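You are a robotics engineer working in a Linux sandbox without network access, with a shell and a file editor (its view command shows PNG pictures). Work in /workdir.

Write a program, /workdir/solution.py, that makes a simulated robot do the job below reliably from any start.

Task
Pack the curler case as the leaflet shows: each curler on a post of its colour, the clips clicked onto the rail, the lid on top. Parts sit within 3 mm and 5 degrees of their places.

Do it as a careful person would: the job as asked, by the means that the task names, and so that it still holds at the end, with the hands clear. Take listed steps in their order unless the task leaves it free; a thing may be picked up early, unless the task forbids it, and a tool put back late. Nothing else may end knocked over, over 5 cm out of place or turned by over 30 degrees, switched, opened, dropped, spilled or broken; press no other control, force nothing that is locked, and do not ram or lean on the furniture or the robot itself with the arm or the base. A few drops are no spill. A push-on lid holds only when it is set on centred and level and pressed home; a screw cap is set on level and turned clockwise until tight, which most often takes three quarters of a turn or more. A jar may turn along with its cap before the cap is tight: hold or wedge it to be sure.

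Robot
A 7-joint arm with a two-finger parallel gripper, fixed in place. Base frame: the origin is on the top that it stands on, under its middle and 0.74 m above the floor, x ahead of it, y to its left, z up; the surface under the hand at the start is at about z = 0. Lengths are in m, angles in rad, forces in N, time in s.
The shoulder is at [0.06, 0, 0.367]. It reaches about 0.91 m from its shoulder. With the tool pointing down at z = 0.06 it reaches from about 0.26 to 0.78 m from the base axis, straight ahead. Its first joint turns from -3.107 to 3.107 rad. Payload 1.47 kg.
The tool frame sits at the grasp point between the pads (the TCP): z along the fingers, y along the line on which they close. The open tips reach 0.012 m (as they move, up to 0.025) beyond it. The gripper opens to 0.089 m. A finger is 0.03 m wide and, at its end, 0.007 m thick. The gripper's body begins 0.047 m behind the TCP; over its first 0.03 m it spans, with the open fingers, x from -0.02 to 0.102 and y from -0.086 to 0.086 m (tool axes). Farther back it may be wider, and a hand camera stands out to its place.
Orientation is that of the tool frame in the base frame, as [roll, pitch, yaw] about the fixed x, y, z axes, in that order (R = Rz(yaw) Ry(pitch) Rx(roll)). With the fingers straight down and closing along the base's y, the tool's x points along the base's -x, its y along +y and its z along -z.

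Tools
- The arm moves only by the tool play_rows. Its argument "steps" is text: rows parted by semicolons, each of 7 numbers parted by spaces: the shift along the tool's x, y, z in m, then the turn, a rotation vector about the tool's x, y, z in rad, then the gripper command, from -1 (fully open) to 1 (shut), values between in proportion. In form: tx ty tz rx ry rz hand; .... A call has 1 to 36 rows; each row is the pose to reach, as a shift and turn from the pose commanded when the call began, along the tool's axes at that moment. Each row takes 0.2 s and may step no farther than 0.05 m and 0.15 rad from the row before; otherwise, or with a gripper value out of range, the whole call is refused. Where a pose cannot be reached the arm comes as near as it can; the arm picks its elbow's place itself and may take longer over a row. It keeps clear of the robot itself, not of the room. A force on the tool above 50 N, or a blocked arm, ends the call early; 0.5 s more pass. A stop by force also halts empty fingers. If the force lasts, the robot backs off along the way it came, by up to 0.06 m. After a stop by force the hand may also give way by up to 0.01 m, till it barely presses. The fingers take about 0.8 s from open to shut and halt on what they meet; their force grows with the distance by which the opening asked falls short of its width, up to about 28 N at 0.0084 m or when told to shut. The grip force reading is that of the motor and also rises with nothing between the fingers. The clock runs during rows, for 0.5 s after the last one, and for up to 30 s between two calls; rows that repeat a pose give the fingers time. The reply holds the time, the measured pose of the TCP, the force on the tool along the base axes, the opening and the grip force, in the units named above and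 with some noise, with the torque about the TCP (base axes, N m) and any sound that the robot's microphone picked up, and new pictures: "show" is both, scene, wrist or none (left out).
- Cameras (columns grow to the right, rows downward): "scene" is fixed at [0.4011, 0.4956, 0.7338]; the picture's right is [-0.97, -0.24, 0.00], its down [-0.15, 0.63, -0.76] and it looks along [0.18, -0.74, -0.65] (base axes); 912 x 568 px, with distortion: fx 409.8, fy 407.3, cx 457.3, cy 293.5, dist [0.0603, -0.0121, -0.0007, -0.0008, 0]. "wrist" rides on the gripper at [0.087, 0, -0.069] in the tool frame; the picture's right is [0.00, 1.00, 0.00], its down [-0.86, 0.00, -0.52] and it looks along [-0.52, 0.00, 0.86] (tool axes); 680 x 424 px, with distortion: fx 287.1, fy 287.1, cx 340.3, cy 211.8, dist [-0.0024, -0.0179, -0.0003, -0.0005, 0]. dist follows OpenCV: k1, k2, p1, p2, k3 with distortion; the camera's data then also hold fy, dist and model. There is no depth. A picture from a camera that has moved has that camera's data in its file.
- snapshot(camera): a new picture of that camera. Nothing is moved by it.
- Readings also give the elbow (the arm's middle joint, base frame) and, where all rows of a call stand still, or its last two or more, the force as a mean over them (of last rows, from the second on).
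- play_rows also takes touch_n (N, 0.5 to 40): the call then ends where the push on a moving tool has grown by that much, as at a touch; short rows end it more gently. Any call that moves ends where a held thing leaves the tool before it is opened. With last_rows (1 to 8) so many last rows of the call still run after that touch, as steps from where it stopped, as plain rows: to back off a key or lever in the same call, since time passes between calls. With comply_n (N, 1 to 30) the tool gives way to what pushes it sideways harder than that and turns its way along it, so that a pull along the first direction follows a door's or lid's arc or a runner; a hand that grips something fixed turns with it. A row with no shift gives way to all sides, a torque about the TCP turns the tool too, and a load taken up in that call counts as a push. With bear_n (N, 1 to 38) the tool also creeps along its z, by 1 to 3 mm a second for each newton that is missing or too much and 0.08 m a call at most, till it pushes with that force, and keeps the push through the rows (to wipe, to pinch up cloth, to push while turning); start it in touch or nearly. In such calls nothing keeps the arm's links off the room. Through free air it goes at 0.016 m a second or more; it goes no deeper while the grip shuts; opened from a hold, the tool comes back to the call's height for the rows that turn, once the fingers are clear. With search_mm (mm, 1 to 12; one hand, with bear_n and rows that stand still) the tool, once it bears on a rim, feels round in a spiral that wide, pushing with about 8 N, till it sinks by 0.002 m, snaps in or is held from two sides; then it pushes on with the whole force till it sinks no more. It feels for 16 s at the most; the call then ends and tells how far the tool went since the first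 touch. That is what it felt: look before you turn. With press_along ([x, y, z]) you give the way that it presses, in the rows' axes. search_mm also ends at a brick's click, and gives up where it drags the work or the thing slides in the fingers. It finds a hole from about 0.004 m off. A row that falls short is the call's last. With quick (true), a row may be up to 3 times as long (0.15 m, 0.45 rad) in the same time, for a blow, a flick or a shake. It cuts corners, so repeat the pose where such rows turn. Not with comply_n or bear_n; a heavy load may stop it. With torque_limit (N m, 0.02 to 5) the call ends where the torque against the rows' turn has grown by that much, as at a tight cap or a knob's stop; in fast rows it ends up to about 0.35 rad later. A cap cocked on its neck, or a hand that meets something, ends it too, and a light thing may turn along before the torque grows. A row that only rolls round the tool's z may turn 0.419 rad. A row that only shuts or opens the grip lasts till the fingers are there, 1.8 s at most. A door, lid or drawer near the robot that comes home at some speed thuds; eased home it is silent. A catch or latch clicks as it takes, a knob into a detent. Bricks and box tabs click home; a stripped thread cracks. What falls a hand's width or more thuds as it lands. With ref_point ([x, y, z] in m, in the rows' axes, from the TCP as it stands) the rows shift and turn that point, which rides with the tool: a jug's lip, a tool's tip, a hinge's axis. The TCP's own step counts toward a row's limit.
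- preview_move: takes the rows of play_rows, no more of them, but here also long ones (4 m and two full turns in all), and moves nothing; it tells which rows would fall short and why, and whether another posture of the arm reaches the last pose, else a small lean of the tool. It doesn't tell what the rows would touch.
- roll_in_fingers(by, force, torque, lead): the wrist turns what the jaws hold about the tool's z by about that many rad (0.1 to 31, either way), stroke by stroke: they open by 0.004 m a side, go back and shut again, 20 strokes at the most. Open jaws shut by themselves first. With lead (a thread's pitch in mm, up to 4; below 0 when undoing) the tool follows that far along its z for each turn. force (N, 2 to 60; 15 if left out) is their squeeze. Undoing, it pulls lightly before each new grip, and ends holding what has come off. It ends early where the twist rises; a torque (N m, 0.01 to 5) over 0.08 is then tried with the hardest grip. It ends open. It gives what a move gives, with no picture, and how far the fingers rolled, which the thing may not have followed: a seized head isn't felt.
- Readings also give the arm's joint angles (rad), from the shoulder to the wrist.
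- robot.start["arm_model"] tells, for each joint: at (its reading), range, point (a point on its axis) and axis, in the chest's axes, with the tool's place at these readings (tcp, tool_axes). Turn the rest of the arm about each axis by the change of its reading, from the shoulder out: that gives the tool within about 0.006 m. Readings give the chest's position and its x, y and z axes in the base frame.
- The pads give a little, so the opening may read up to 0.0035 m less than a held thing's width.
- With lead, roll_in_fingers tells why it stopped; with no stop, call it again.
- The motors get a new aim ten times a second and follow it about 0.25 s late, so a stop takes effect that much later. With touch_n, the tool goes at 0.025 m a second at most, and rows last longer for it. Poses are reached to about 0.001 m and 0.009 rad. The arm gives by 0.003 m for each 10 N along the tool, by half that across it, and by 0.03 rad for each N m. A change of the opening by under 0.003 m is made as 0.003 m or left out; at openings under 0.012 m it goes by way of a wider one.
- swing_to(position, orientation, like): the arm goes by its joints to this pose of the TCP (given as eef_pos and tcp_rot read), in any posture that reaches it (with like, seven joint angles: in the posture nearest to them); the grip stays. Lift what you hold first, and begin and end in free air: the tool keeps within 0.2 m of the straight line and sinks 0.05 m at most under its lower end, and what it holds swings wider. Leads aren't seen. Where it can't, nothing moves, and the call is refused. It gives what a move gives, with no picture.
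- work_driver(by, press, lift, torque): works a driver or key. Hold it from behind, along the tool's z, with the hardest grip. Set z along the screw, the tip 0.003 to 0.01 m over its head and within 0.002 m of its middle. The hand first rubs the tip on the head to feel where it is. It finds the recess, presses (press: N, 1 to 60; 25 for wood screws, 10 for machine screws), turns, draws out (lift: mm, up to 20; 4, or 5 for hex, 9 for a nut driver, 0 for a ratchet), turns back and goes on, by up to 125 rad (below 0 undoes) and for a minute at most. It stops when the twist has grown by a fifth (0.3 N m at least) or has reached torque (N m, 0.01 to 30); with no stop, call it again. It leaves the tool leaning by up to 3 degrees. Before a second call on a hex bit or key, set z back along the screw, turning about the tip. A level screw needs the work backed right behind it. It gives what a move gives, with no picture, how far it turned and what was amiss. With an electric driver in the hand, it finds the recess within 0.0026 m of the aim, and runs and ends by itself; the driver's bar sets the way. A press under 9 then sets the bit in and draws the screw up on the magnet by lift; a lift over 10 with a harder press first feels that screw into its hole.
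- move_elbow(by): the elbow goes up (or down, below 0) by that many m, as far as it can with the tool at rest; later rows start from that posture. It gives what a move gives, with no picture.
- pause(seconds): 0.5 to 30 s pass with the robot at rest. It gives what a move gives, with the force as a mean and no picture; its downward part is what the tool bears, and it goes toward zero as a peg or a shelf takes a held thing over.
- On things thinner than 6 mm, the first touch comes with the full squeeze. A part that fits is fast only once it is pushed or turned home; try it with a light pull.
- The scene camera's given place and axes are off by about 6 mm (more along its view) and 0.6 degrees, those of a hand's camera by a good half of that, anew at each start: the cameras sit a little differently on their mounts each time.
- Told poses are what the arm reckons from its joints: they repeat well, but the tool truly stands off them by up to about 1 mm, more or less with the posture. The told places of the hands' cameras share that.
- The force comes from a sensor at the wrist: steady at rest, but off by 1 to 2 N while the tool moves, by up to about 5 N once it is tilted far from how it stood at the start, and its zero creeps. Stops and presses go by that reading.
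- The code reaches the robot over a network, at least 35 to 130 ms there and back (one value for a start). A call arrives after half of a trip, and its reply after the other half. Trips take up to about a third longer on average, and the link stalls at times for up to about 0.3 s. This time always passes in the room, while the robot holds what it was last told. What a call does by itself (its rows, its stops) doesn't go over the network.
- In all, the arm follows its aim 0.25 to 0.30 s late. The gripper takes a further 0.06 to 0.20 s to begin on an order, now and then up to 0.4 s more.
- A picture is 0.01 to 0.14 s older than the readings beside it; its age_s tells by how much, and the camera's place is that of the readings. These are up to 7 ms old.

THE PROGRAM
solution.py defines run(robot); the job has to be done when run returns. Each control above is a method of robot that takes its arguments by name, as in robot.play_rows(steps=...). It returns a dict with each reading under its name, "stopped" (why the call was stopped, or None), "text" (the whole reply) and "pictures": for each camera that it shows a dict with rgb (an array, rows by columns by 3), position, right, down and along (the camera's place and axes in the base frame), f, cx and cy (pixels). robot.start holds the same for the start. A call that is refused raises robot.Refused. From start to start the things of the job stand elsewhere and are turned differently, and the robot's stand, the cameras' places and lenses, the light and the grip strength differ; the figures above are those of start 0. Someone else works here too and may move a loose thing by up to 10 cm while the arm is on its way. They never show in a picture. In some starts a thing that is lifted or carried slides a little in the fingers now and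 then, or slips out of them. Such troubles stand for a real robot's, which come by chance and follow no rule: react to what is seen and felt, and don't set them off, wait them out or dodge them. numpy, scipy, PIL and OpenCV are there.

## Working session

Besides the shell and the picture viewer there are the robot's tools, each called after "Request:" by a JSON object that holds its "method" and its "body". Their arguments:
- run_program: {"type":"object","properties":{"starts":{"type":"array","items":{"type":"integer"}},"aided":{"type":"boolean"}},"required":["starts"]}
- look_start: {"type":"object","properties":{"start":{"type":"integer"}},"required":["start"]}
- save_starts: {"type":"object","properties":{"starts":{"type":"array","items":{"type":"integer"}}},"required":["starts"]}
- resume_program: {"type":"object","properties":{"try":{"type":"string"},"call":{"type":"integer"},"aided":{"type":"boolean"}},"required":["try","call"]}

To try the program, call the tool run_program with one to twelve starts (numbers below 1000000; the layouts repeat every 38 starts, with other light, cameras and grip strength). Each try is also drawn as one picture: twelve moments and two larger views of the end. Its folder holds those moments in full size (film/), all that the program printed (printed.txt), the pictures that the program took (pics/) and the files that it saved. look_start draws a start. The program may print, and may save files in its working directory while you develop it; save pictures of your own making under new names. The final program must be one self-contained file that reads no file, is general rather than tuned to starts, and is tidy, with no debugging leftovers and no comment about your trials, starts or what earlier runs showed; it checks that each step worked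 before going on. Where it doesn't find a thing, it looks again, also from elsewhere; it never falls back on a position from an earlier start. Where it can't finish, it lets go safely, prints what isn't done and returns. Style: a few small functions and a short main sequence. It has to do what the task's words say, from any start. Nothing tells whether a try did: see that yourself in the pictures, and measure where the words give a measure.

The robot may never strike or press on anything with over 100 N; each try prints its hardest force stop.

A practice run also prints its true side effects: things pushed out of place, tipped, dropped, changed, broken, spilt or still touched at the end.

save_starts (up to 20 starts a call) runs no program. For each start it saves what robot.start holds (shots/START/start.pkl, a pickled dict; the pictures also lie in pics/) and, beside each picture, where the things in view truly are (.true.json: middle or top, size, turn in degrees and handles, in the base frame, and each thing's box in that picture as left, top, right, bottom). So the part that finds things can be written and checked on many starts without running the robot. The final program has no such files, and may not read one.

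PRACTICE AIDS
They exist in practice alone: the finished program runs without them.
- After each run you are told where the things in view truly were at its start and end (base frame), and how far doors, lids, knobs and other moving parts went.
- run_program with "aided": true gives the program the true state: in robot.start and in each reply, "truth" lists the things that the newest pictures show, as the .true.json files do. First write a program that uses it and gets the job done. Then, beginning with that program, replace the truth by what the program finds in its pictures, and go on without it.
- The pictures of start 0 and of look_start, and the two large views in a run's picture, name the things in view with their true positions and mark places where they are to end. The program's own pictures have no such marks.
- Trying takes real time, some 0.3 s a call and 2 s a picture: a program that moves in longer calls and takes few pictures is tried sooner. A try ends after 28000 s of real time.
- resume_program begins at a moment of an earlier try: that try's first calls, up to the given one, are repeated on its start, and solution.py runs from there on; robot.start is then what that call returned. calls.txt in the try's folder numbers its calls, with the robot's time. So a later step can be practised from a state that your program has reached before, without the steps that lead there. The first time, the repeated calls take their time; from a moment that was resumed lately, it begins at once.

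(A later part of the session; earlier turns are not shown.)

View /workdir/dev/m.png

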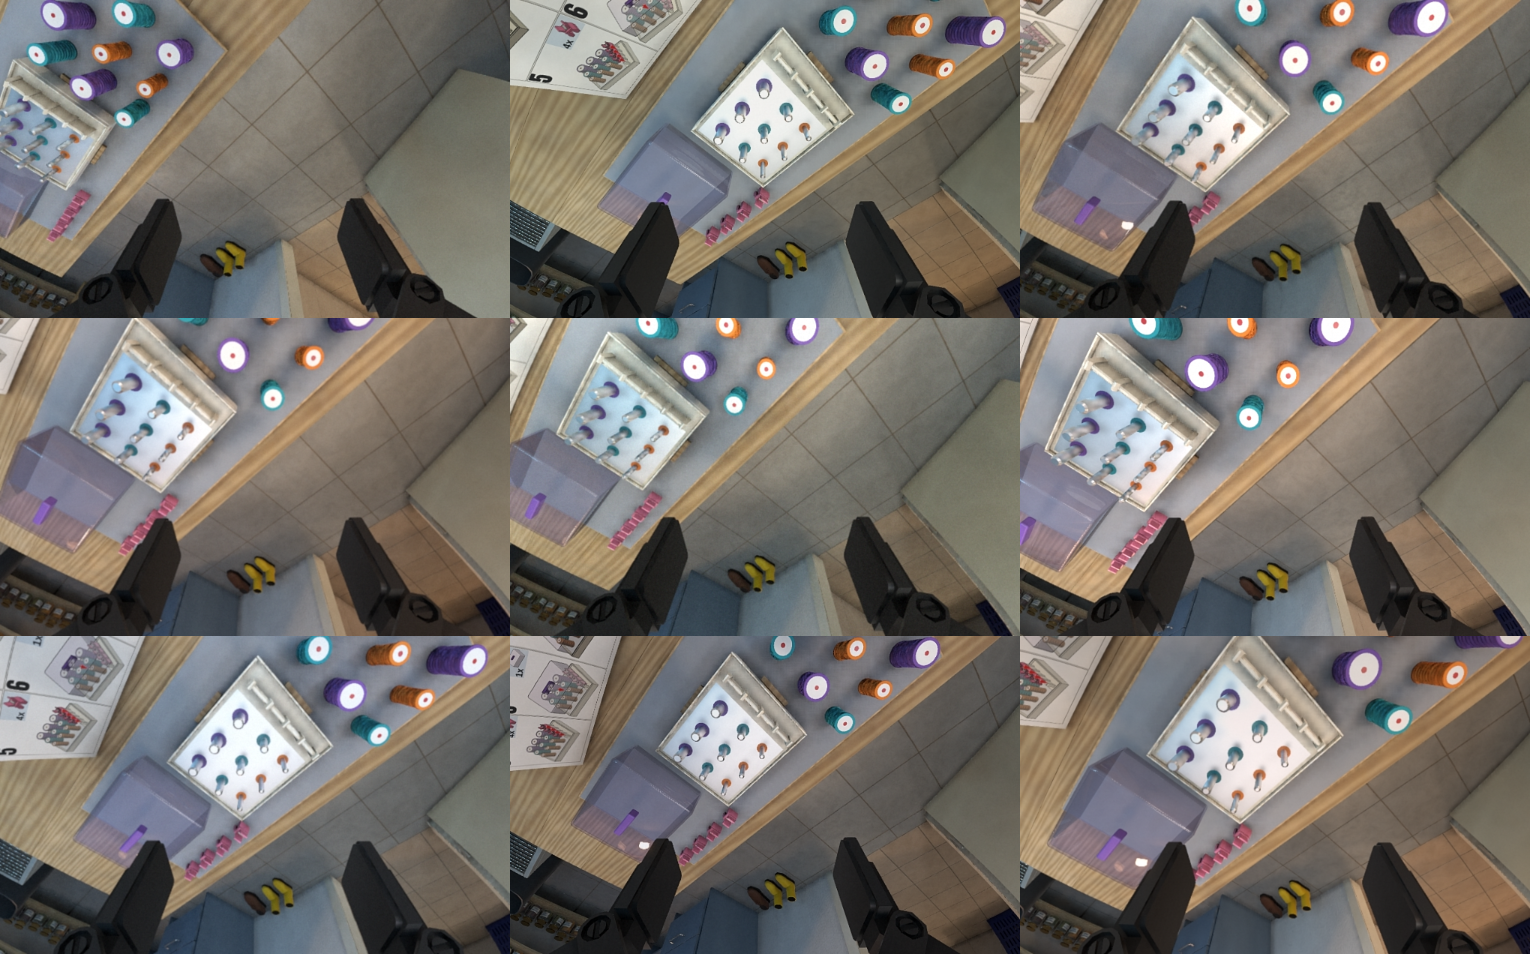

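View /workdir/dev/m2.png

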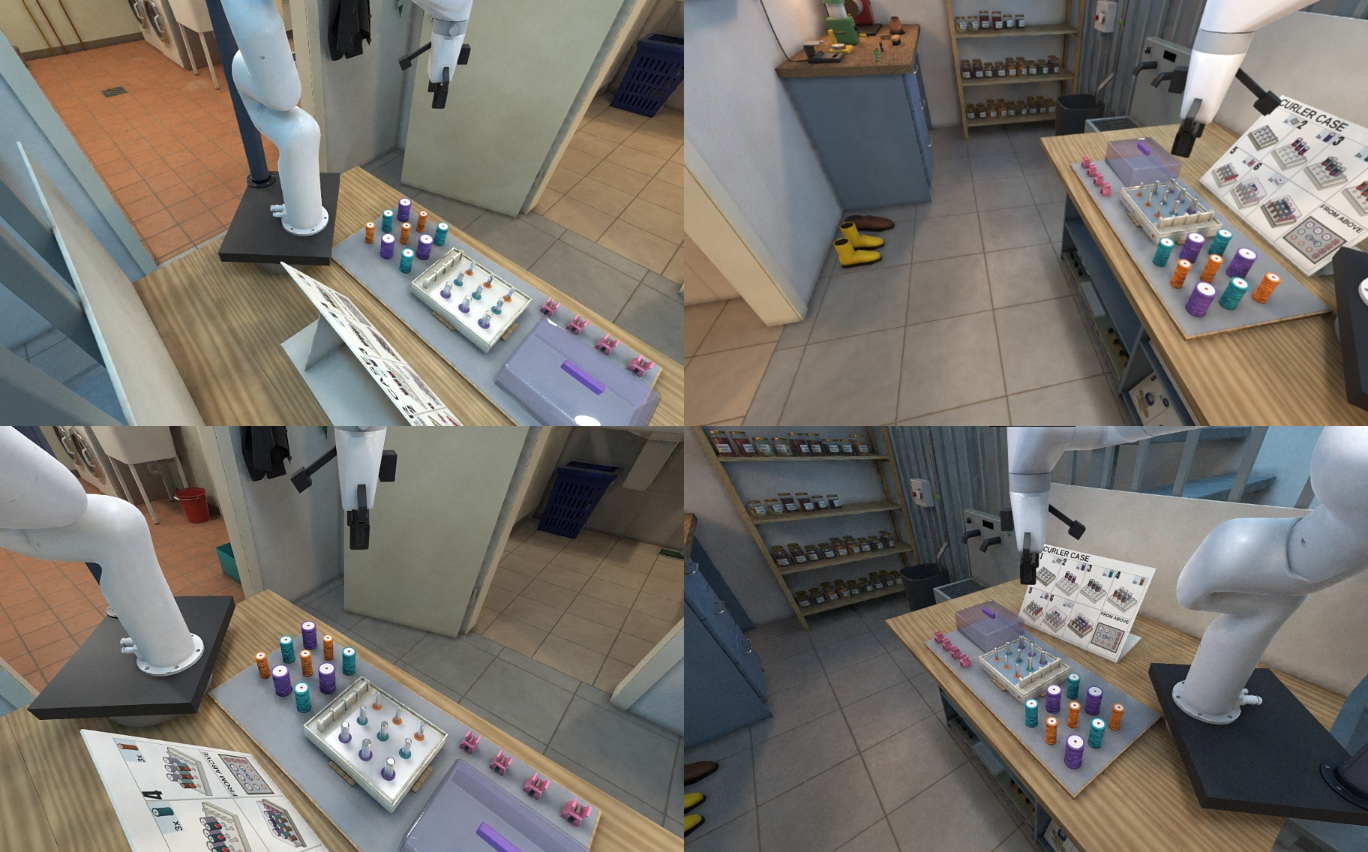

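```bash
cd /workdir; python3 -c "
import pickle
for s in (0,2,4,6,8,9,33):
    d=pickle.load(open(f'shots/{s}/start.pkl','rb')); print(s,d['eef_pos'],d['joint angles'],d['pictures']['wrist']['dist'],d['pictures']['wrist']['cx'],d['pictures']['wrist']['cy'],d['pictures']['wrist']['fy'])
"
cat > dev/base.py <<'EOF'
import numpy as np, pickle
from scipy.spatial.transform import Rotation as Rot

def down(yaw, lean=(0,0,0)):
    c,s=np.cos(yaw),np.sin(yaw)
    return Rot.from_rotvec(lean).as_matrix()@np.array([[c,s,0],[s,-c,0],[0,0,-1.]])

class Arm:
    def __init__(s,robot):
        s.robot=robot; s.grip=-1; s.take(robot.start); s.log=[]
    def take(s,r):
        s.r=r; s.p=np.array(r['eef_pos']); s.R=Rot.from_euler('xyz',r['tcp_rot']).as_matrix(); return r
    def go(s,p,R=None,step=0.04,hold=0,**kw):
        R=s.R if R is None else R
        d=s.R.T@(np.array(p)-s.p); w=Rot.from_matrix(s.R.T@R).as_rotvec()
        n=int(max(1,np.ceil(np.linalg.norm(d)/step),np.ceil(np.linalg.norm(w)/0.14)))
        rows=[np.r_[d*min(i,n)/n,w*min(i,n)/n,s.grip] for i in range(1,n+1+hold)]
        return s.rows(rows,**kw)
    def rows(s,rows,**kw):
        r=s.take(s.robot.play_rows(steps=';'.join(' '.join('%.5f'%v for v in x) for x in rows),**kw))
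        if r['stopped']: print('STOP',r['stopped'])
        return r
    def hand(s,g,**kw):
        s.grip=g; return s.rows([[0]*6+[g]],**kw)
    def swing(s,p,R,like=None):
        kw={} if like is None else dict(like=list(like))
        return s.take(s.robot.swing_to(position=[float(v) for v in p],orientation=[float(v) for v in Rot.from_matrix(R).as_euler('xyz')],**kw))
    def snap(s,name,cam='wrist'):
        r=s.robot.snapshot(camera=cam)
        pic=r['pictures'][cam]
        pickle.dump(dict(pic=pic,p=s.p,R=s.R,truth=r.get('truth'),gap=s.r['finger_gap']),open(name+'.pkl','wb'))
        return r
    def view(s,target,dist,R):
        cam=np.array(target)-dist*(R@np.array([-0.516,0,0.857]))
        return s.go(cam-R@np.array([0.087,0,-0.069]),R)
EOF
cat dev/base.py > solution.py; cat >> solution.py <<'EOF'
def run(robot):
    a=Arm(robot); D=np.radians
    r=a.swing([0.42,-0.2,0.33],down(D(45)),[-0.5,-0.3,0,2.3,0,1.0,-1.3]); print(r['text'])
    R=down(D(49)); R=R@Rot.from_rotvec([0,-D(20),0]).as_matrix()
    r=a.view([0.283,-0.396,0.133],0.30,R); print(r['text']); print(a.snap('leaf')['text'])
    u=np.array([np.cos(D(139)),np.sin(D(139)),0])
    for i,(o,z,b) in enumerate([(-0.1,0.17,-0.025),(0.1,0.17,-0.025),(0.1,0.09,0.03),(-0.1,0.09,0.03)]):
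        r=a.view(np.array([0.283,-0.396,z])+o*u+b*np.array([u[1],-u[0],0]),0.2,R); print(a.p); a.snap('leaf%d'%i)
    a.go(a.p+[0.05,0.05,0.1])
    for yaw in (45,-45,-135):
        a.view([0.474,-0.17,0.03],0.3,down(D(yaw)))
        r=a.view([0.474,-0.17,0.03],0.21,down(D(yaw))); print(a.p,r['joint angles']); a.snap('case%d'%yaw)
    a.go([0.5,-0.17,0.25],down(D(-45)))
    R=down(D(-45))@Rot.from_rotvec([0,D(31),0]).as_matrix()
    r=a.view([0.474,-0.17,0.03],0.22,R); print(a.p,r['joint angles']); a.snap('casetop')
    r=a.view([0.336,0.015,0.03],0.25,R); print(a.p,r['joint angles']); a.snap('curltop')
    a.go([0.6,-0.17,0.2],down(D(-45)))
    a.go([0.66,-0.19,0.17],down(D(45)))
    r=a.go([0.665,-0.178,0.085],down(D(45))); print(a.p,r['joint angles']); a.snap('clipA')
    a.go([0.66,-0.18,0.17],down(D(45)))
    a.go([0.66,-0.18,0.17],down(D(-45)))
    r=a.go([0.66,-0.185,0.085],down(D(-45))); print(a.p,r['joint angles']); a.snap('clipB')
    a.go([0.66,-0.18,0.17],down(D(-45)))
    r=a.go([0.614,-0.373,0.17],down(D(-45))); print(a.p,r['joint angles']); a.snap('lid')
    print(robot.preview_move(steps='0.2 0 0.1 0 0 0 -1')['text'])
EOF
```

```text
0 [0.3417, -0.205, 0.3009] [-0.88, -0.393, 0.234, 2.496, 0.103, 1.031, 2.424] [-0.0024 -0.0179 -0.0003 -0.0005  0.    ] 340.3 211.8 287.1
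2 [0.3962, 0.2393, 0.3451] [0.745, -0.202, -0.119, 2.203, -0.026, 1.14, -2.501] [-0.0024 -0.0179 -0.0003 -0.0005  0.    ] 340.3 211.8 287.1
4 [0.4397, -0.0555, 0.2876] [-0.806, -0.297, 0.63, 2.407, 0.208, 0.988, 2.827] [-0.0024 -0.0179 -0.0003 -0.0005  0.    ] 340.3 211.8 287.1
6 [0.4627, -0.0041, 0.3083] [1.401, -0.709, -1.199, 2.264, -0.689, 1.264, -2.592] [-0.0024 -0.0179 -0.0003 -0.0005  0.    ] 340.3 211.8 287.1
8 [0.4261, 0.0097, 0.3484] [1.365, -0.871, -1.014, 2.286, -0.712, 1.452, -2.48] [-0.0024 -0.0179 -0.0003 -0.0005  0.    ] 340.3 211.8 287.1
9 [0.4486, 0.0645, 0.3382] [1.52, -0.723, -1.101, 2.234, -0.651, 1.342, -2.428] [-0.0024 -0.0179 -0.0003 -0.0005  0.    ] 340.3 211.8 287.1
33 [0.4459, 0.0107, 0.2996] [1.274, -0.609, -1.101, 2.347, -0.592, 1.168, -2.632] [-0.0024 -0.0179 -0.0003 -0.0005  0.    ] 340.3 211.8 287.1
```

Request:
{"method": "run_program", "body": {"starts": [0], "aided": true}}

```text
start 0: the program ran to its end; ended at 57 s after 38 calls; force stops 0; side effects: none; picture: runs/003_start0/film.png
truly, at the start (base frame, m): large purple curler middle [0.339, 0.114, 0.045], turned 135.0 degrees; large purple curler middle [0.384, -0.033, 0.045], turned 135.0 degrees; large purple curler middle [0.285, -0.036, 0.045], turned 135.0 degrees; medium teal curler middle [0.435, 0.018, 0.045], turned 135.0 degrees; medium teal curler middle [0.288, 0.063, 0.045], turned 135.0 degrees; medium teal curler middle [0.333, -0.084, 0.045], turned 135.0 degrees; small orange curler middle [0.387, 0.066, 0.045], turned 135.0 degrees; small orange curler middle [0.336, 0.015, 0.045], turned 135.0 degrees; small orange curler middle [0.237, 0.012, 0.045], turned 135.0 degrees; curler case lid middle [0.614, -0.373, 0.06], turned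 135.0 degrees; pink curler clip middle [0.778, -0.311, 0.031], turned 135.0 degrees; pink curler clip middle [0.737, -0.27, 0.031], turned 135.0 degrees; pink curler clip middle [0.696, -0.229, 0.031], turned 135.0 degrees; pink curler clip middle [0.655, -0.188, 0.031], turned 135.0 degrees; roller case leaflet middle [0.283, -0.396, 0.133], turned 139.0 degrees; curler case middle [0.474, -0.17, 0.051], turned 135.0 degrees
truly, at the end (base frame, m): large purple curler middle [0.339, 0.114, 0.045], turned 135.0 degrees; large purple curler middle [0.384, -0.033, 0.045], turned 135.0 degrees; large purple curler middle [0.285, -0.036, 0.045], turned 135.0 degrees; medium teal curler middle [0.435, 0.018, 0.045], turned 135.0 degrees; medium teal curler middle [0.288, 0.063, 0.045], turned 135.0 degrees; medium teal curler middle [0.333, -0.084, 0.045], turned 135.0 degrees; small orange curler middle [0.387, 0.066, 0.045], turned 135.0 degrees; small orange curler middle [0.336, 0.015, 0.045], turned 135.0 degrees; small orange curler middle [0.237, 0.012, 0.045], turned 135.0 degrees; curler case lid middle [0.614, -0.373, 0.06], turned 135.0 degrees; pink curler clip middle [0.778, -0.311, 0.031], turned 135.0 degrees; pink curler clip middle [0.737, -0.27, 0.031], turned 135.0 degrees; pink curler clip middle [0.696, -0.229, 0.031], turned 135.0 degrees; pink curler clip middle [0.608, -0.214, 0.031], turned 136.0 degrees; curler case middle [0.474, -0.17, 0.051], turned 135.0 degrees; roller case work board middle [0.474, -0.17, 0.009], turned 135.0 degrees
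time: 4.9
eef_pos: [0.4204, -0.2003, 0.3303]
tcp_rot: [3.141, -0.002, 0.784]
ft_force: [-0.2, -0.1, 0.0]
moment: [0.02, -0.03, 0.0]
finger_gap: 0.0888
grasp_force: 0.1
joint angles: [-0.403, -0.192, -0.099, 2.236, -0.021, 1.096, -1.274]
elbow: [0.0541, -0.0029, 0.6649]
chest position: [0.0001, 0.0, 0.3669]
chest axes: [[1.0, 0.0, 0.0], [0.0, 1.0, 0.0], [0.0, 0.0, 1.0]]
time: 6.3
eef_pos: [0.3662, -0.2995, 0.2867]
tcp_rot: [-3.14, 0.351, 0.859]
ft_force: [0.0, -0.6, -0.5]
moment: [0.06, 0.07, -0.01]
finger_gap: 0.0888
grasp_force: 0.1
joint angles: [-0.48, -0.065, -0.133, 2.253, -0.419, 1.031, -1.237]
elbow: [0.086, -0.0212, 0.6632]
joints allow a turn about the tool's z of: [4.189, -1.745]
chest position: [0.0001, 0.0, 0.3669]
chest axes: [[1.0, 0.0, 0.0], [0.0, 1.0, 0.0], [0.0, 0.0, 1.0]]
taken
[ 0.3762 -0.4415  0.2606]
[ 0.2242 -0.3111  0.2606]
[ 0.2606 -0.2702  0.1803]
[ 0.4104 -0.4002  0.1821]
[ 0.4892 -0.1535  0.141 ] [-0.421, 0.278, 0.077, 2.295, -0.044, 0.574, -1.094]
[ 0.4886 -0.1848  0.1411] [-0.26, 0.305, -0.147, 2.258, 0.082, 0.581, 0.314]
[ 0.4592 -0.1845  0.1412] [-0.113, 0.246, -0.311, 2.356, 0.136, 0.555, 1.824]
[ 0.4458 -0.1437  0.1465] [-0.145, 0.11, -0.272, 2.574, -1.857, 0.173, 2.194]
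[0.3085 0.0433 0.1765] [0.379, -0.572, 0.093, 3.108, -0.88, 0.611, 1.984]
[ 0.6643 -0.1794  0.0861] [-0.271, 0.86, -0.023, 1.489, 0.024, 0.792, -1.08]
[ 0.6607 -0.1846  0.0864] [-0.07, 0.881, -0.295, 1.494, 0.316, 0.813, 0.305]
[ 0.615  -0.3726  0.1704] [-0.382, 0.887, -0.332, 1.222, 0.291, 1.079, 0.049]
would fall short: row 1 (row 1: the arm is stretched; short by 0.16 m and 0.0 rad; no clear posture reaches the last pose from here)
```

```bash
cd /workdir; ls runs/003_start0 runs/003_start0/pics; head -8 runs/003_start0/calls.txt | cut -c1-200
cat > dev/mont.py <<'EOF'
import sys,pickle,cv2,numpy as np
def load(f):
    return pickle.load(open(f,'rb'))['pic']['rgb'][...,::-1] if f.endswith('pkl') else cv2.imread(f)
n=int(sys.argv[1]); sc=float(sys.argv[2])
ims=[cv2.resize(load(f),None,fx=sc,fy=sc,interpolation=cv2.INTER_CUBIC) for f in sys.argv[3:]]
while len(ims)%n: ims.append(ims[0]*0)
cv2.imwrite('/workdir/dev/m.png',np.vstack([np.hstack(ims[i:i+n]) for i in range(0,len(ims),n)]))
EOF
cd runs/003_start0; python3 ../../dev/mont.py 2 1.1 leaf3.pkl leaf2.pkl leaf0.pkl leaf1.pkl; python3 -c "
import cv2;cv2.imwrite('/workdir/dev/m2.png',cv2.imread('/workdir/dev/m.png')[::-1,::-1])"; python3 ../../dev/mont.py 2 1.1 case45.pkl case-45.pkl case-135.pkl casetop.pkl
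```

```text
runs/003_start0:
calls.txt
case-135.pkl
case-45.pkl
case45.pkl
casetop.pkl
clipA.pkl
clipB.pkl
curltop.pkl
film
film.png
leaf.pkl
leaf0.pkl
leaf1.pkl
leaf2.pkl
leaf3.pkl
lid.pkl
pics
printed.txt
solution.py

runs/003_start0/pics:
000_scene.json
000_scene.png
000_wrist.json
000_wrist.png
004_wrist.json
004_wrist.png
006_wrist.json
006_wrist.png
008_wrist.json
008_wrist.png
011_wrist.json
011_wrist.png
013_wrist.json
013_wrist.png
018_wrist.json
018_wrist.png
022_wrist.json
022_wrist.png
026_wrist.json
026_wrist.png
030_wrist.json
030_wrist.png
032_wrist.json
032_wrist.png
037_wrist.json
037_wrist.png
042_wrist.json
042_wrist.png
046_wrist.json
046_wrist.png
1 4.9 s swing_to
2 6.3 s play_rows
3 6.4 s snapshot
4 8.6 s play_rows
5 8.7 s snapshot
6 11.2 s play_rows
7 11.3 s snapshot
8 12.6 s play_rows
```

View /workdir/dev/m2.png

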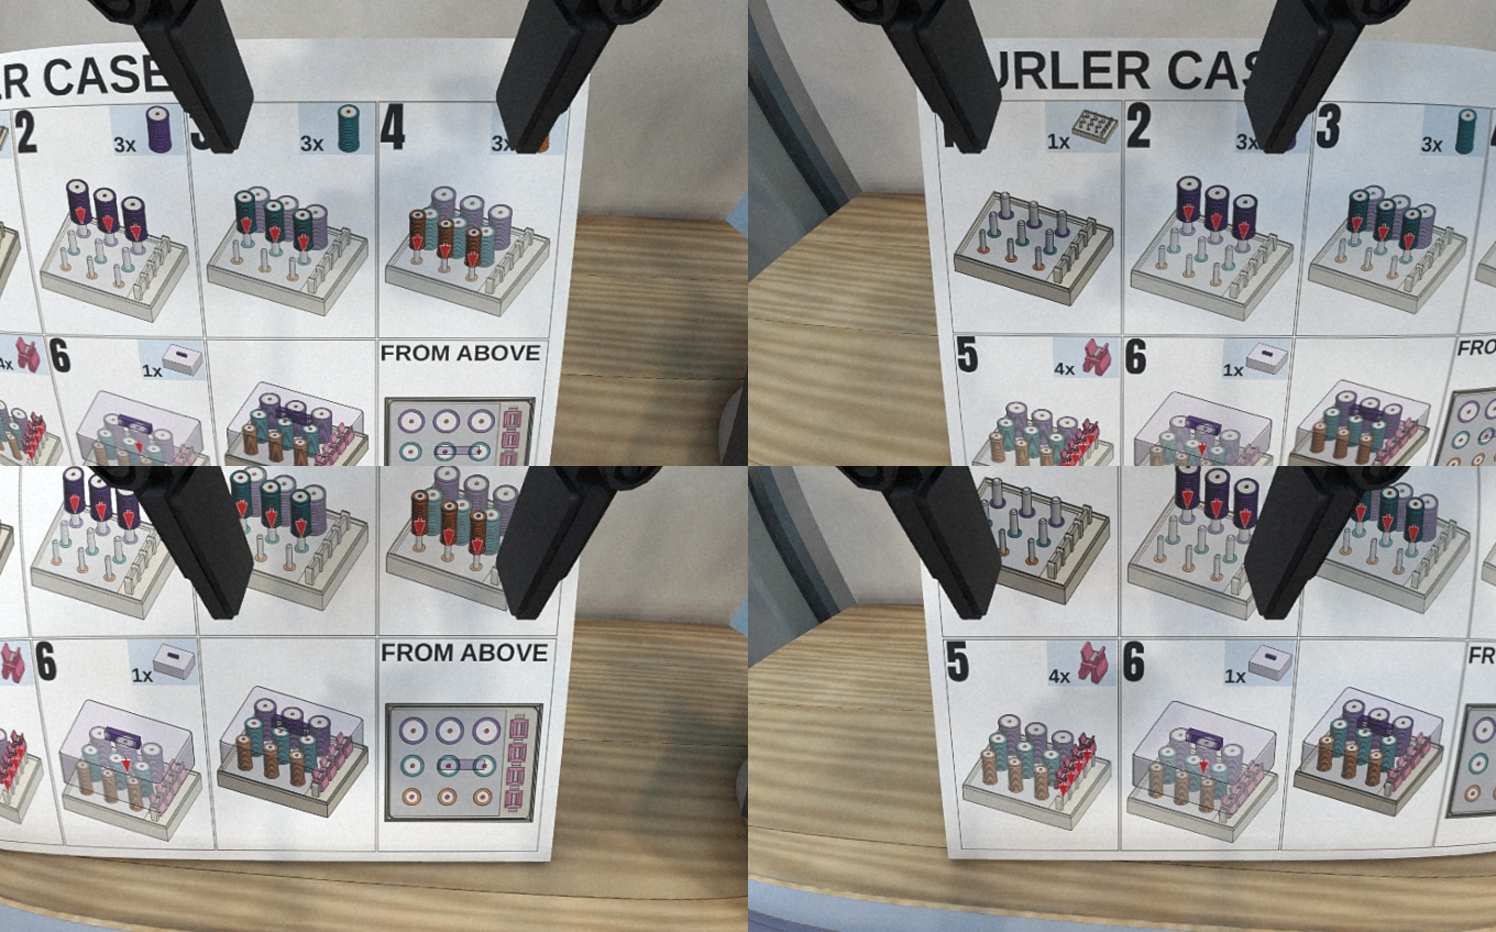

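View /workdir/dev/m.png

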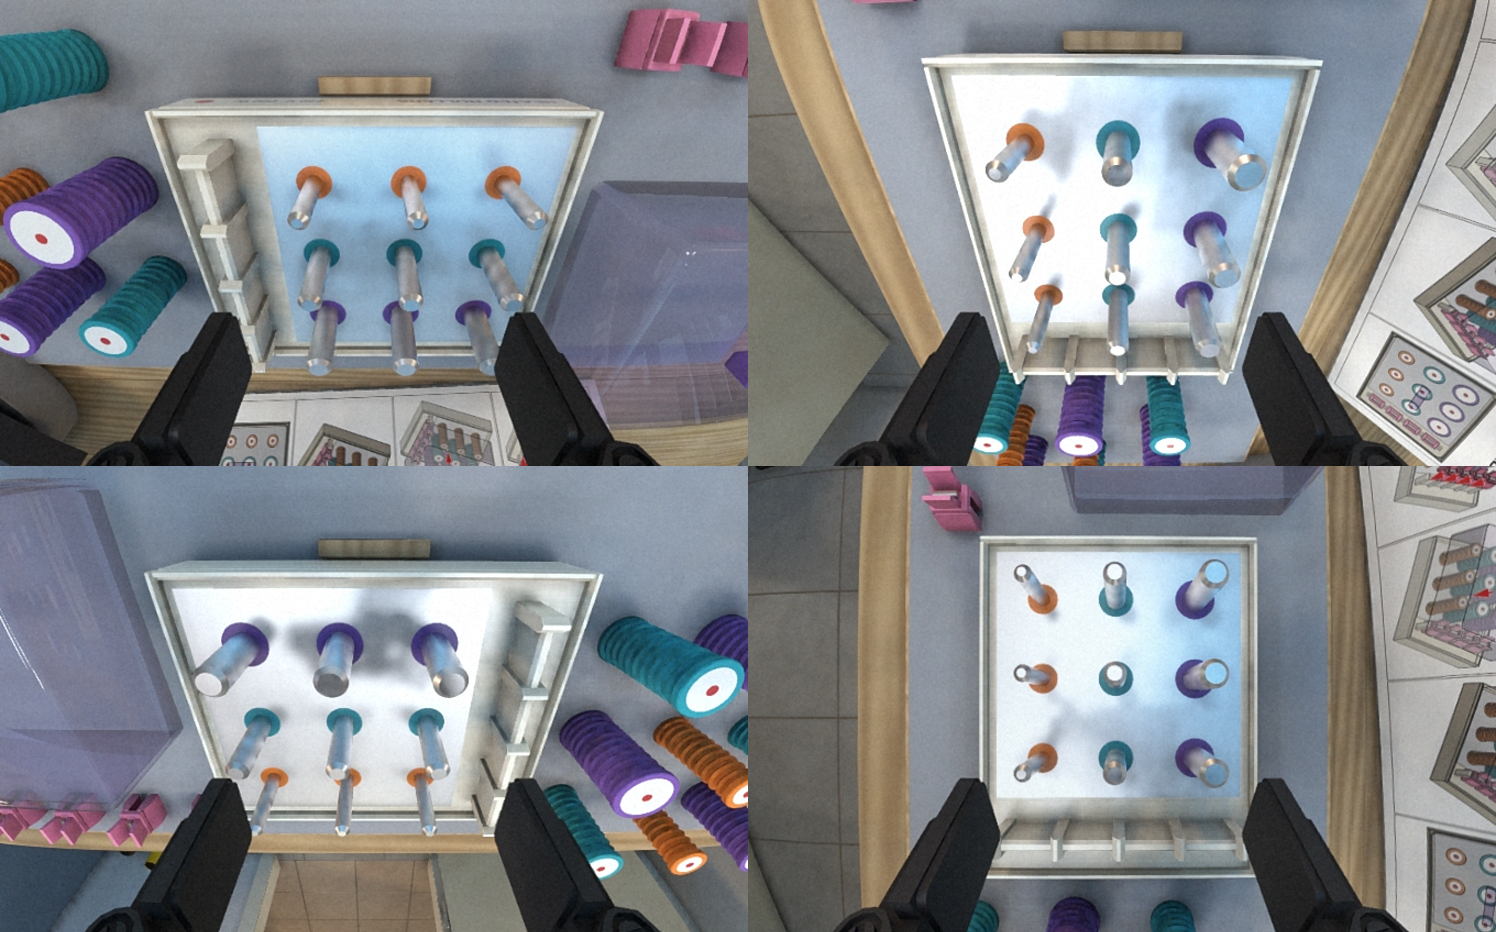

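```bash
cd /workdir/runs/003_start0; python3 ../../dev/mont.py 2 1.1 clipA.pkl clipB.pkl lid.pkl curltop.pkl; python3 -c "
import pickle,cv2,numpy as np
for n in ('leaf','leaf3','case45','clipA'):
    d=pickle.load(open(n+'.pkl','rb'))
    t=d['truth']; t=t['things'] if isinstance(t,dict) else t
    print(n,[x for x in t if 'clip' in x['name']][-1:])
a=pickle.load(open('leaf2.pkl','rb'))['pic']['rgb'][::-1,::-1,::-1]
b=pickle.load(open('leaf3.pkl','rb'))['pic']['rgb'][::-1,::-1,::-1]
A=cv2.resize(a[205:335,340:500],None,fx=5,fy=5,interpolation=cv2.INTER_CUBIC)
B=cv2.resize(b[155:205,290:340],None,fx=13,fy=13,interpolation=cv2.INTER_CUBIC)
cv2.imwrite('/workdir/dev/m2.png',np.hstack([A,B]))
"
```

```text
leaf [{'name': 'pink curler clip', 'centre': [0.655, -0.188, 0.031], 'size': [0.024, 0.026, 0.037], 'yaw': 135.0, 'tilt': 0, 'foot_top_z': [0.012, 0.049]}]
leaf3 [{'name': 'pink curler clip', 'centre': [0.655, -0.188, 0.031], 'size': [0.024, 0.026, 0.037], 'yaw': 135.0, 'tilt': 0, 'foot_top_z': [0.012, 0.049]}]
case45 [{'name': 'pink curler clip', 'centre': [0.655, -0.188, 0.031], 'size': [0.024, 0.026, 0.037], 'yaw': 135.0, 'tilt': 0, 'foot_top_z': [0.012, 0.049]}]
clipA [{'name': 'pink curler clip', 'centre': [0.608, -0.214, 0.031], 'size': [0.024, 0.026, 0.037], 'yaw': 136.0, 'tilt': 0, 'foot_top_z': [0.012, 0.049]}]
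```

View /workdir/dev/m.png

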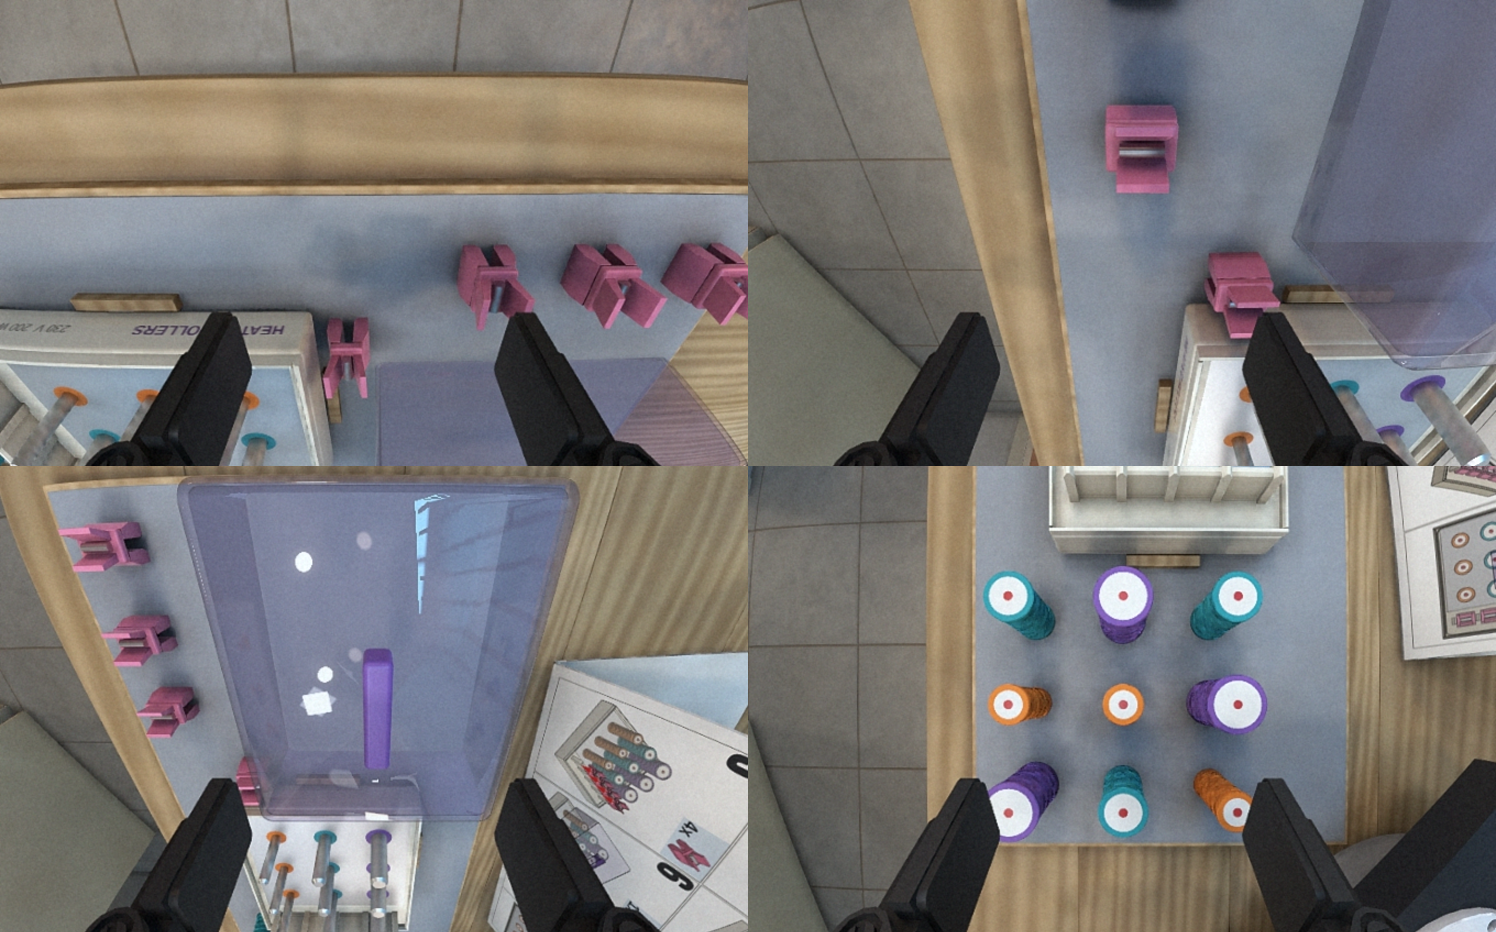

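View /workdir/dev/m2.png

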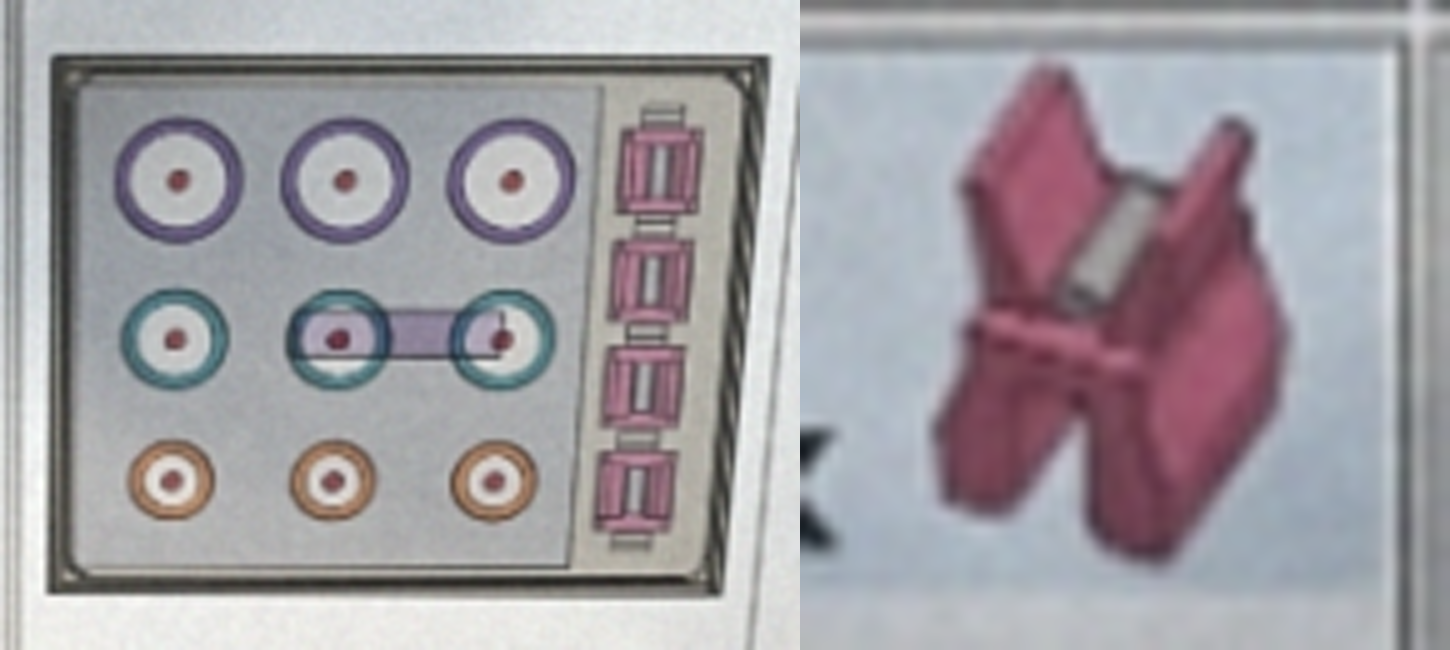

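```bash
cd /workdir; cat > dev/vis0.py <<'EOF'
import pickle,cv2,numpy as np
from scipy.spatial.transform import Rotation as Rot
from scipy.optimize import least_squares
def load(f): return pickle.load(open(f,'rb'))
def KD(p): return np.array([[p['f'],0,p['cx']],[0,p['fy'],p['cy']],[0,0,1.]]),np.array(p['dist'],float)
def pose(p,c=np.zeros(6)):
    A=np.c_[p['right'],p['down'],p['along']]
    return p['position']+A@c[:3],A@Rot.from_rotvec(c[3:]).as_matrix()
def proj(p,X,c=np.zeros(6)):
    t,A=pose(p,c); K,D=KD(p)
    return cv2.projectPoints((np.atleast_2d(X)-t)@A,np.zeros(3),np.zeros(3),K,D)[0][:,0]
def ray(p,uv,c=np.zeros(6)):
    t,A=pose(p,c); K,D=KD(p)
    n=cv2.undistortPoints(np.array(uv,float).reshape(-1,1,2),K,D)[:,0]
    return t,np.c_[n,np.ones(len(n))]@A.T
def onz(p,uv,z,c=np.zeros(6)):
    t,d=ray(p,uv,c); return t+d*((z-t[2])/d[:,2])[:,None]
def dots(p):
    im=p['rgb'].astype(np.float32)
    red=(im[...,0]-im[...,1])/(im[...,0]+im[...,1]+10)
    n,l,st,ce=cv2.connectedComponentsWithStats((red>0.18).astype(np.uint8))
    out=[]
    for i in range(1,n):
        a=st[i,4]
        if not 6<a<900: continue
        r=np.sqrt(a/np.pi); th=np.arange(12)*np.pi/6
        x=np.clip((ce[i,0]+2.1*r*np.cos(th)).round().astype(int),0,679);y=np.clip((ce[i,1]+2.1*r*np.sin(th)).round().astype(int),0,423)
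        if im[y,x].min()>130: out.append(ce[i])
    return np.array(out)
EOF
cat > dev/meas.py <<'EOF'
from vis0 import *
names=['case45','case-45','case-135','curltop']
V={n:load(f'/workdir/runs/003_start0/{n}.pkl') for n in names+['casetop','clipA','clipB','lid']}
T=np.array([x['centre'] for x in V['curltop']['truth'] if x['name'].endswith('curler')]);T[:,2]=0.078
obs=[]
for n in names:
    p=V[n]['pic']
    for uv in dots(p):
        X=onz(p,uv,0.078)[0]; d=np.linalg.norm(T-X,axis=1)
        if d.min()<0.02: obs.append((n,d.argmin(),uv))
def res(c): return np.concatenate([proj(V[n]['pic'],T[i],c)[0]-uv for n,i,uv in obs])
s=least_squares(res,np.zeros(6)); c=s.x; print(len(obs),c.round(4),s.fun.std())
np.save('/workdir/dev/c0.npy',c)
u=np.array([-1,1,0])/2**.5; v=np.array([-1,-1,0])/2**.5; O=np.array([0.474,-0.17,0])
for n in V:
    p=V[n]['pic'];A=np.c_[p['right'],p['down'],p['along']]
    print(n,(V[n]['R'].T@(p['position']-V[n]['p'])).round(4),(V[n]['R'].T@A).round(3).ravel())
def rect(n,z):
    g=np.stack(np.meshgrid(np.arange(-120,120,1/3),np.arange(100,-100,-1/3)),-1)/1000
    X=O+g[...,:1]*u+g[...,1:]*v+[0,0,z]
    m=proj(V[n]['pic'],X.reshape(-1,3),c).reshape(*g.shape).astype(np.float32)
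    return cv2.remap(V[n]['pic']['rgb'][...,::-1],m,None,cv2.INTER_CUBIC)
# rings
for z in (0.03,0.035,0.04):
  print(z)
  for n in ('case45','case-45','case-135','casetop'):
    im=rect(n,z); h=cv2.cvtColor(im,cv2.COLOR_BGR2HSV)
    m=((h[...,1]>120)&(h[...,0]<20)).astype(np.uint8)
    o=[]
    for k in cv2.findContours(m,0,1)[0]:
        if cv2.contourArea(k)>1000:
            (x,y),r=cv2.minEnclosingCircle(k); o.append((round(x/3-120,1),round(100-y/3,1),round(r/3,1)))
    print(' ',n,sorted(o))
cv2.imwrite('/workdir/dev/m.png',np.vstack([np.hstack([cv2.resize(V['casetop']['pic']['rgb'][50:390,180:490,::-1],None,fx=2.5,fy=2.5,interpolation=cv2.INTER_CUBIC),cv2.resize(V['case45']['pic']['rgb'][50:390,110:420,::-1],None,fx=2.5,fy=2.5,interpolation=cv2.INTER_CUBIC)])]))
EOF
cd dev; python3 meas.py
```

```text
16 [-0.0012 -0.0056  0.0055 -0.002   0.0054  0.0026] 0.7789075709993931
case45 [ 0.0862 -0.0002 -0.0695] [ 0.001 -0.856 -0.518  1.     0.001 -0.     0.001 -0.518  0.855]
case-45 [ 0.0865  0.0009 -0.0694] [ 0.001 -0.856 -0.517  1.     0.001  0.     0.    -0.517  0.856]
case-135 [ 0.0873  0.0003 -0.0696] [ 0.001 -0.856 -0.517  1.     0.     0.001 -0.    -0.517  0.856]
curltop [ 0.0872  0.0003 -0.0695] [-0.    -0.855 -0.518  1.    -0.     0.    -0.    -0.518  0.855]
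casetop [ 0.0866  0.0007 -0.0693] [ 0.    -0.856 -0.517  1.    -0.001  0.002 -0.002 -0.517  0.856]
clipA [ 0.0863 -0.0002 -0.0693] [ 0.001 -0.855 -0.518  1.     0.001 -0.001  0.001 -0.518  0.855]
clipB [ 0.0869  0.0004 -0.0697] [ 0.    -0.856 -0.517  1.     0.     0.     0.    -0.517  0.856]
lid [ 0.0863  0.0005 -0.0699] [-0.    -0.856 -0.517  1.    -0.    -0.     0.    -0.517  0.856]
0.03
  case45 [(-73.4, -39.6, 9.7), (-18.2, -39.6, 9.7), (36.8, -39.8, 9.7)]
  case-45 [(-62.4, -52.5, 9.8), (47.8, -52.9, 9.4)]
  case-135 [(-74.8, -63.5, 9.9), (33.2, -63.5, 9.2)]
  casetop [(-73.0, -51.4, 9.3), (33.8, -51.8, 9.0)]
0.035
  case45 [(-71.2, -41.6, 9.5), (-17.5, -41.7, 9.4), (35.8, -41.7, 9.4)]
  case-45 [(-63.7, -51.0, 9.5), (43.3, -51.4, 9.2)]
  case-135 [(-72.7, -58.5, 9.5), (32.3, -58.5, 9.0)]
  casetop [(-71.3, -50.2, 9.1), (32.9, -50.6, 8.8)]
0.04
  case45 [(-69.0, -43.7, 9.2), (-17.0, -43.8, 9.2), (34.9, -43.8, 9.2)]
  case-45 [(-65.0, -49.6, 9.2), (38.9, -49.9, 8.9)]
  case-135 [(-70.5, -53.5, 9.2)]
  casetop [(-69.8, -49.0, 8.9)]
```

View /workdir/dev/m.png

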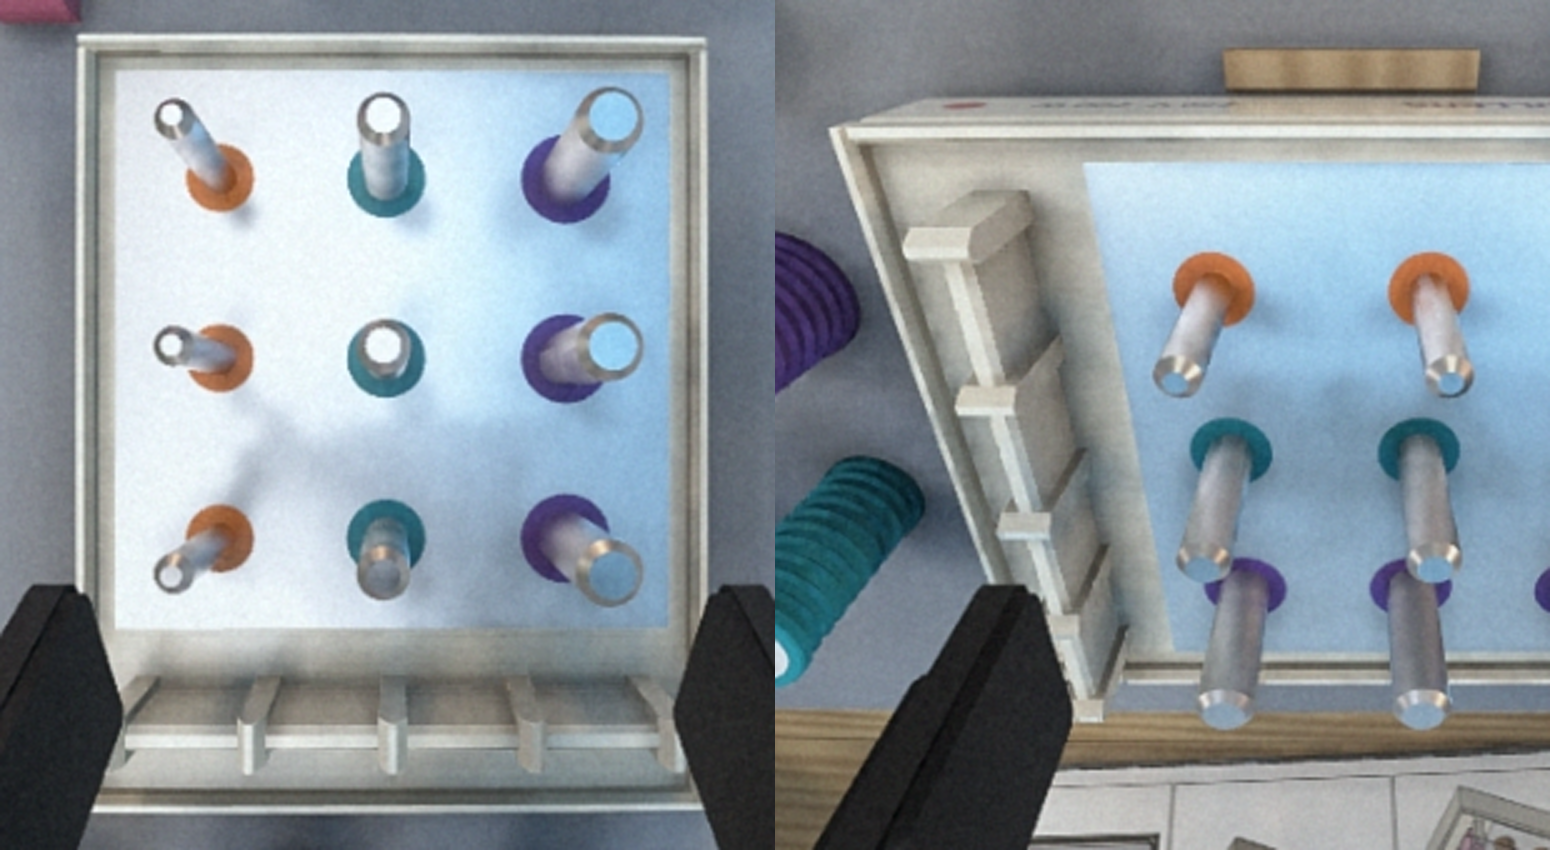

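```bash
cd /workdir/dev; cat > meas2.py <<'EOF'
from vis0 import *
V={n:load(f'/workdir/runs/003_start0/{n}.pkl')['pic'] for n in ['case45','case-45','case-135','curltop','casetop','clipA','clipB','lid']}
c=np.load('c0.npy')
u=np.array([-1,1,0])/2**.5; v=np.array([-1,-1,0])/2**.5; O=np.array([0.474,-0.17,0])
def loc(X,O=O): return (np.array([(X-O)@u,(X-O)@v,X[2]])*1000).round(1)
def tri(*o):
    A=np.zeros((3,3));b=np.zeros(3)
    for n,uv in o:
        t,d=ray(V[n],uv,c);d=d[0]/np.linalg.norm(d);M=np.eye(3)-np.outer(d,d);A+=M;b+=M@t
    return np.linalg.solve(A,b)
L=lambda x,y:('casetop',((x+.5)/2.5-.5+180,(y+.5)/2.5-.5+50))
Rr=lambda x,y:('case45',((x-775+.5)/2.5-.5+110,(y+.5)/2.5-.5+50))
if __name__=='__main__':
  for n,a,b in [('div2',L(252,747),Rr(985,403)),('div3',L(393,747),Rr(1024,527)),('div4',L(532,747),Rr(1052,628)),('rail12',L(187,737),Rr(972,325)),('rail23',L(322,737),Rr(1012,463)),('postO',L(171,576),Rr(1178,381)),('postT',L(383,577),Rr(1204,567)),('postP',L(610,576),Rr(1226,712)),('plate',L(116,628),Rr(1083,163)),('corner',L(77,812),Rr(830,127))]:
    print(n,loc(tri(a,b)))
  for n,a in [('O1',L(220,177)),('O2',L(220,358)),('O3',L(220,539)),('T1',L(386,178)),('T2',L(386,359)),('T3',L(386,539)),('P1',L(566,179)),('P2',L(565,359)),('P3',L(565,538))]:
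    print(n,loc(onz(V[a[0]],a[1],0.0455,c)[0]))
  A=cv2.resize(V['clipA']['rgb'][205:375,280:500,::-1],None,fx=5,fy=5,interpolation=cv2.INTER_CUBIC)
  B=cv2.resize(V['clipB']['rgb'][50:220,310:410,::-1],None,fx=5,fy=5,interpolation=cv2.INTER_CUBIC)
  cv2.imwrite('m.png',np.hstack([A,B]))
EOF
python3 meas2.py
```

```text
div2 [ 76.8 -33.5  75. ]
div3 [76.8  0.  75.2]
div4 [77. 33. 76.]
rail12 [ 76.1 -49.8  72. ]
rail23 [ 75.6 -17.1  73.5]
postO [ 32.1 -47.5  90.7]
postT [32.5 -2.  90.4]
postP [32.5 47.2 90.3]
plate [ 56.6 -75.8  48.5]
corner [103.7 -84.3  54.3]
O1 [-68.4 -47.6  45.5]
O2 [-18.2 -47.7  45.5]
O3 [ 32.  -47.9  45.5]
T1 [-68.2  -1.6  45.5]
T2 [-17.9  -1.7  45.5]
T3 [32.2 -1.8 45.5]
P1 [-68.   48.6  45.5]
P2 [-17.8  48.2  45.5]
P3 [32.1 48.1 45.5]
```

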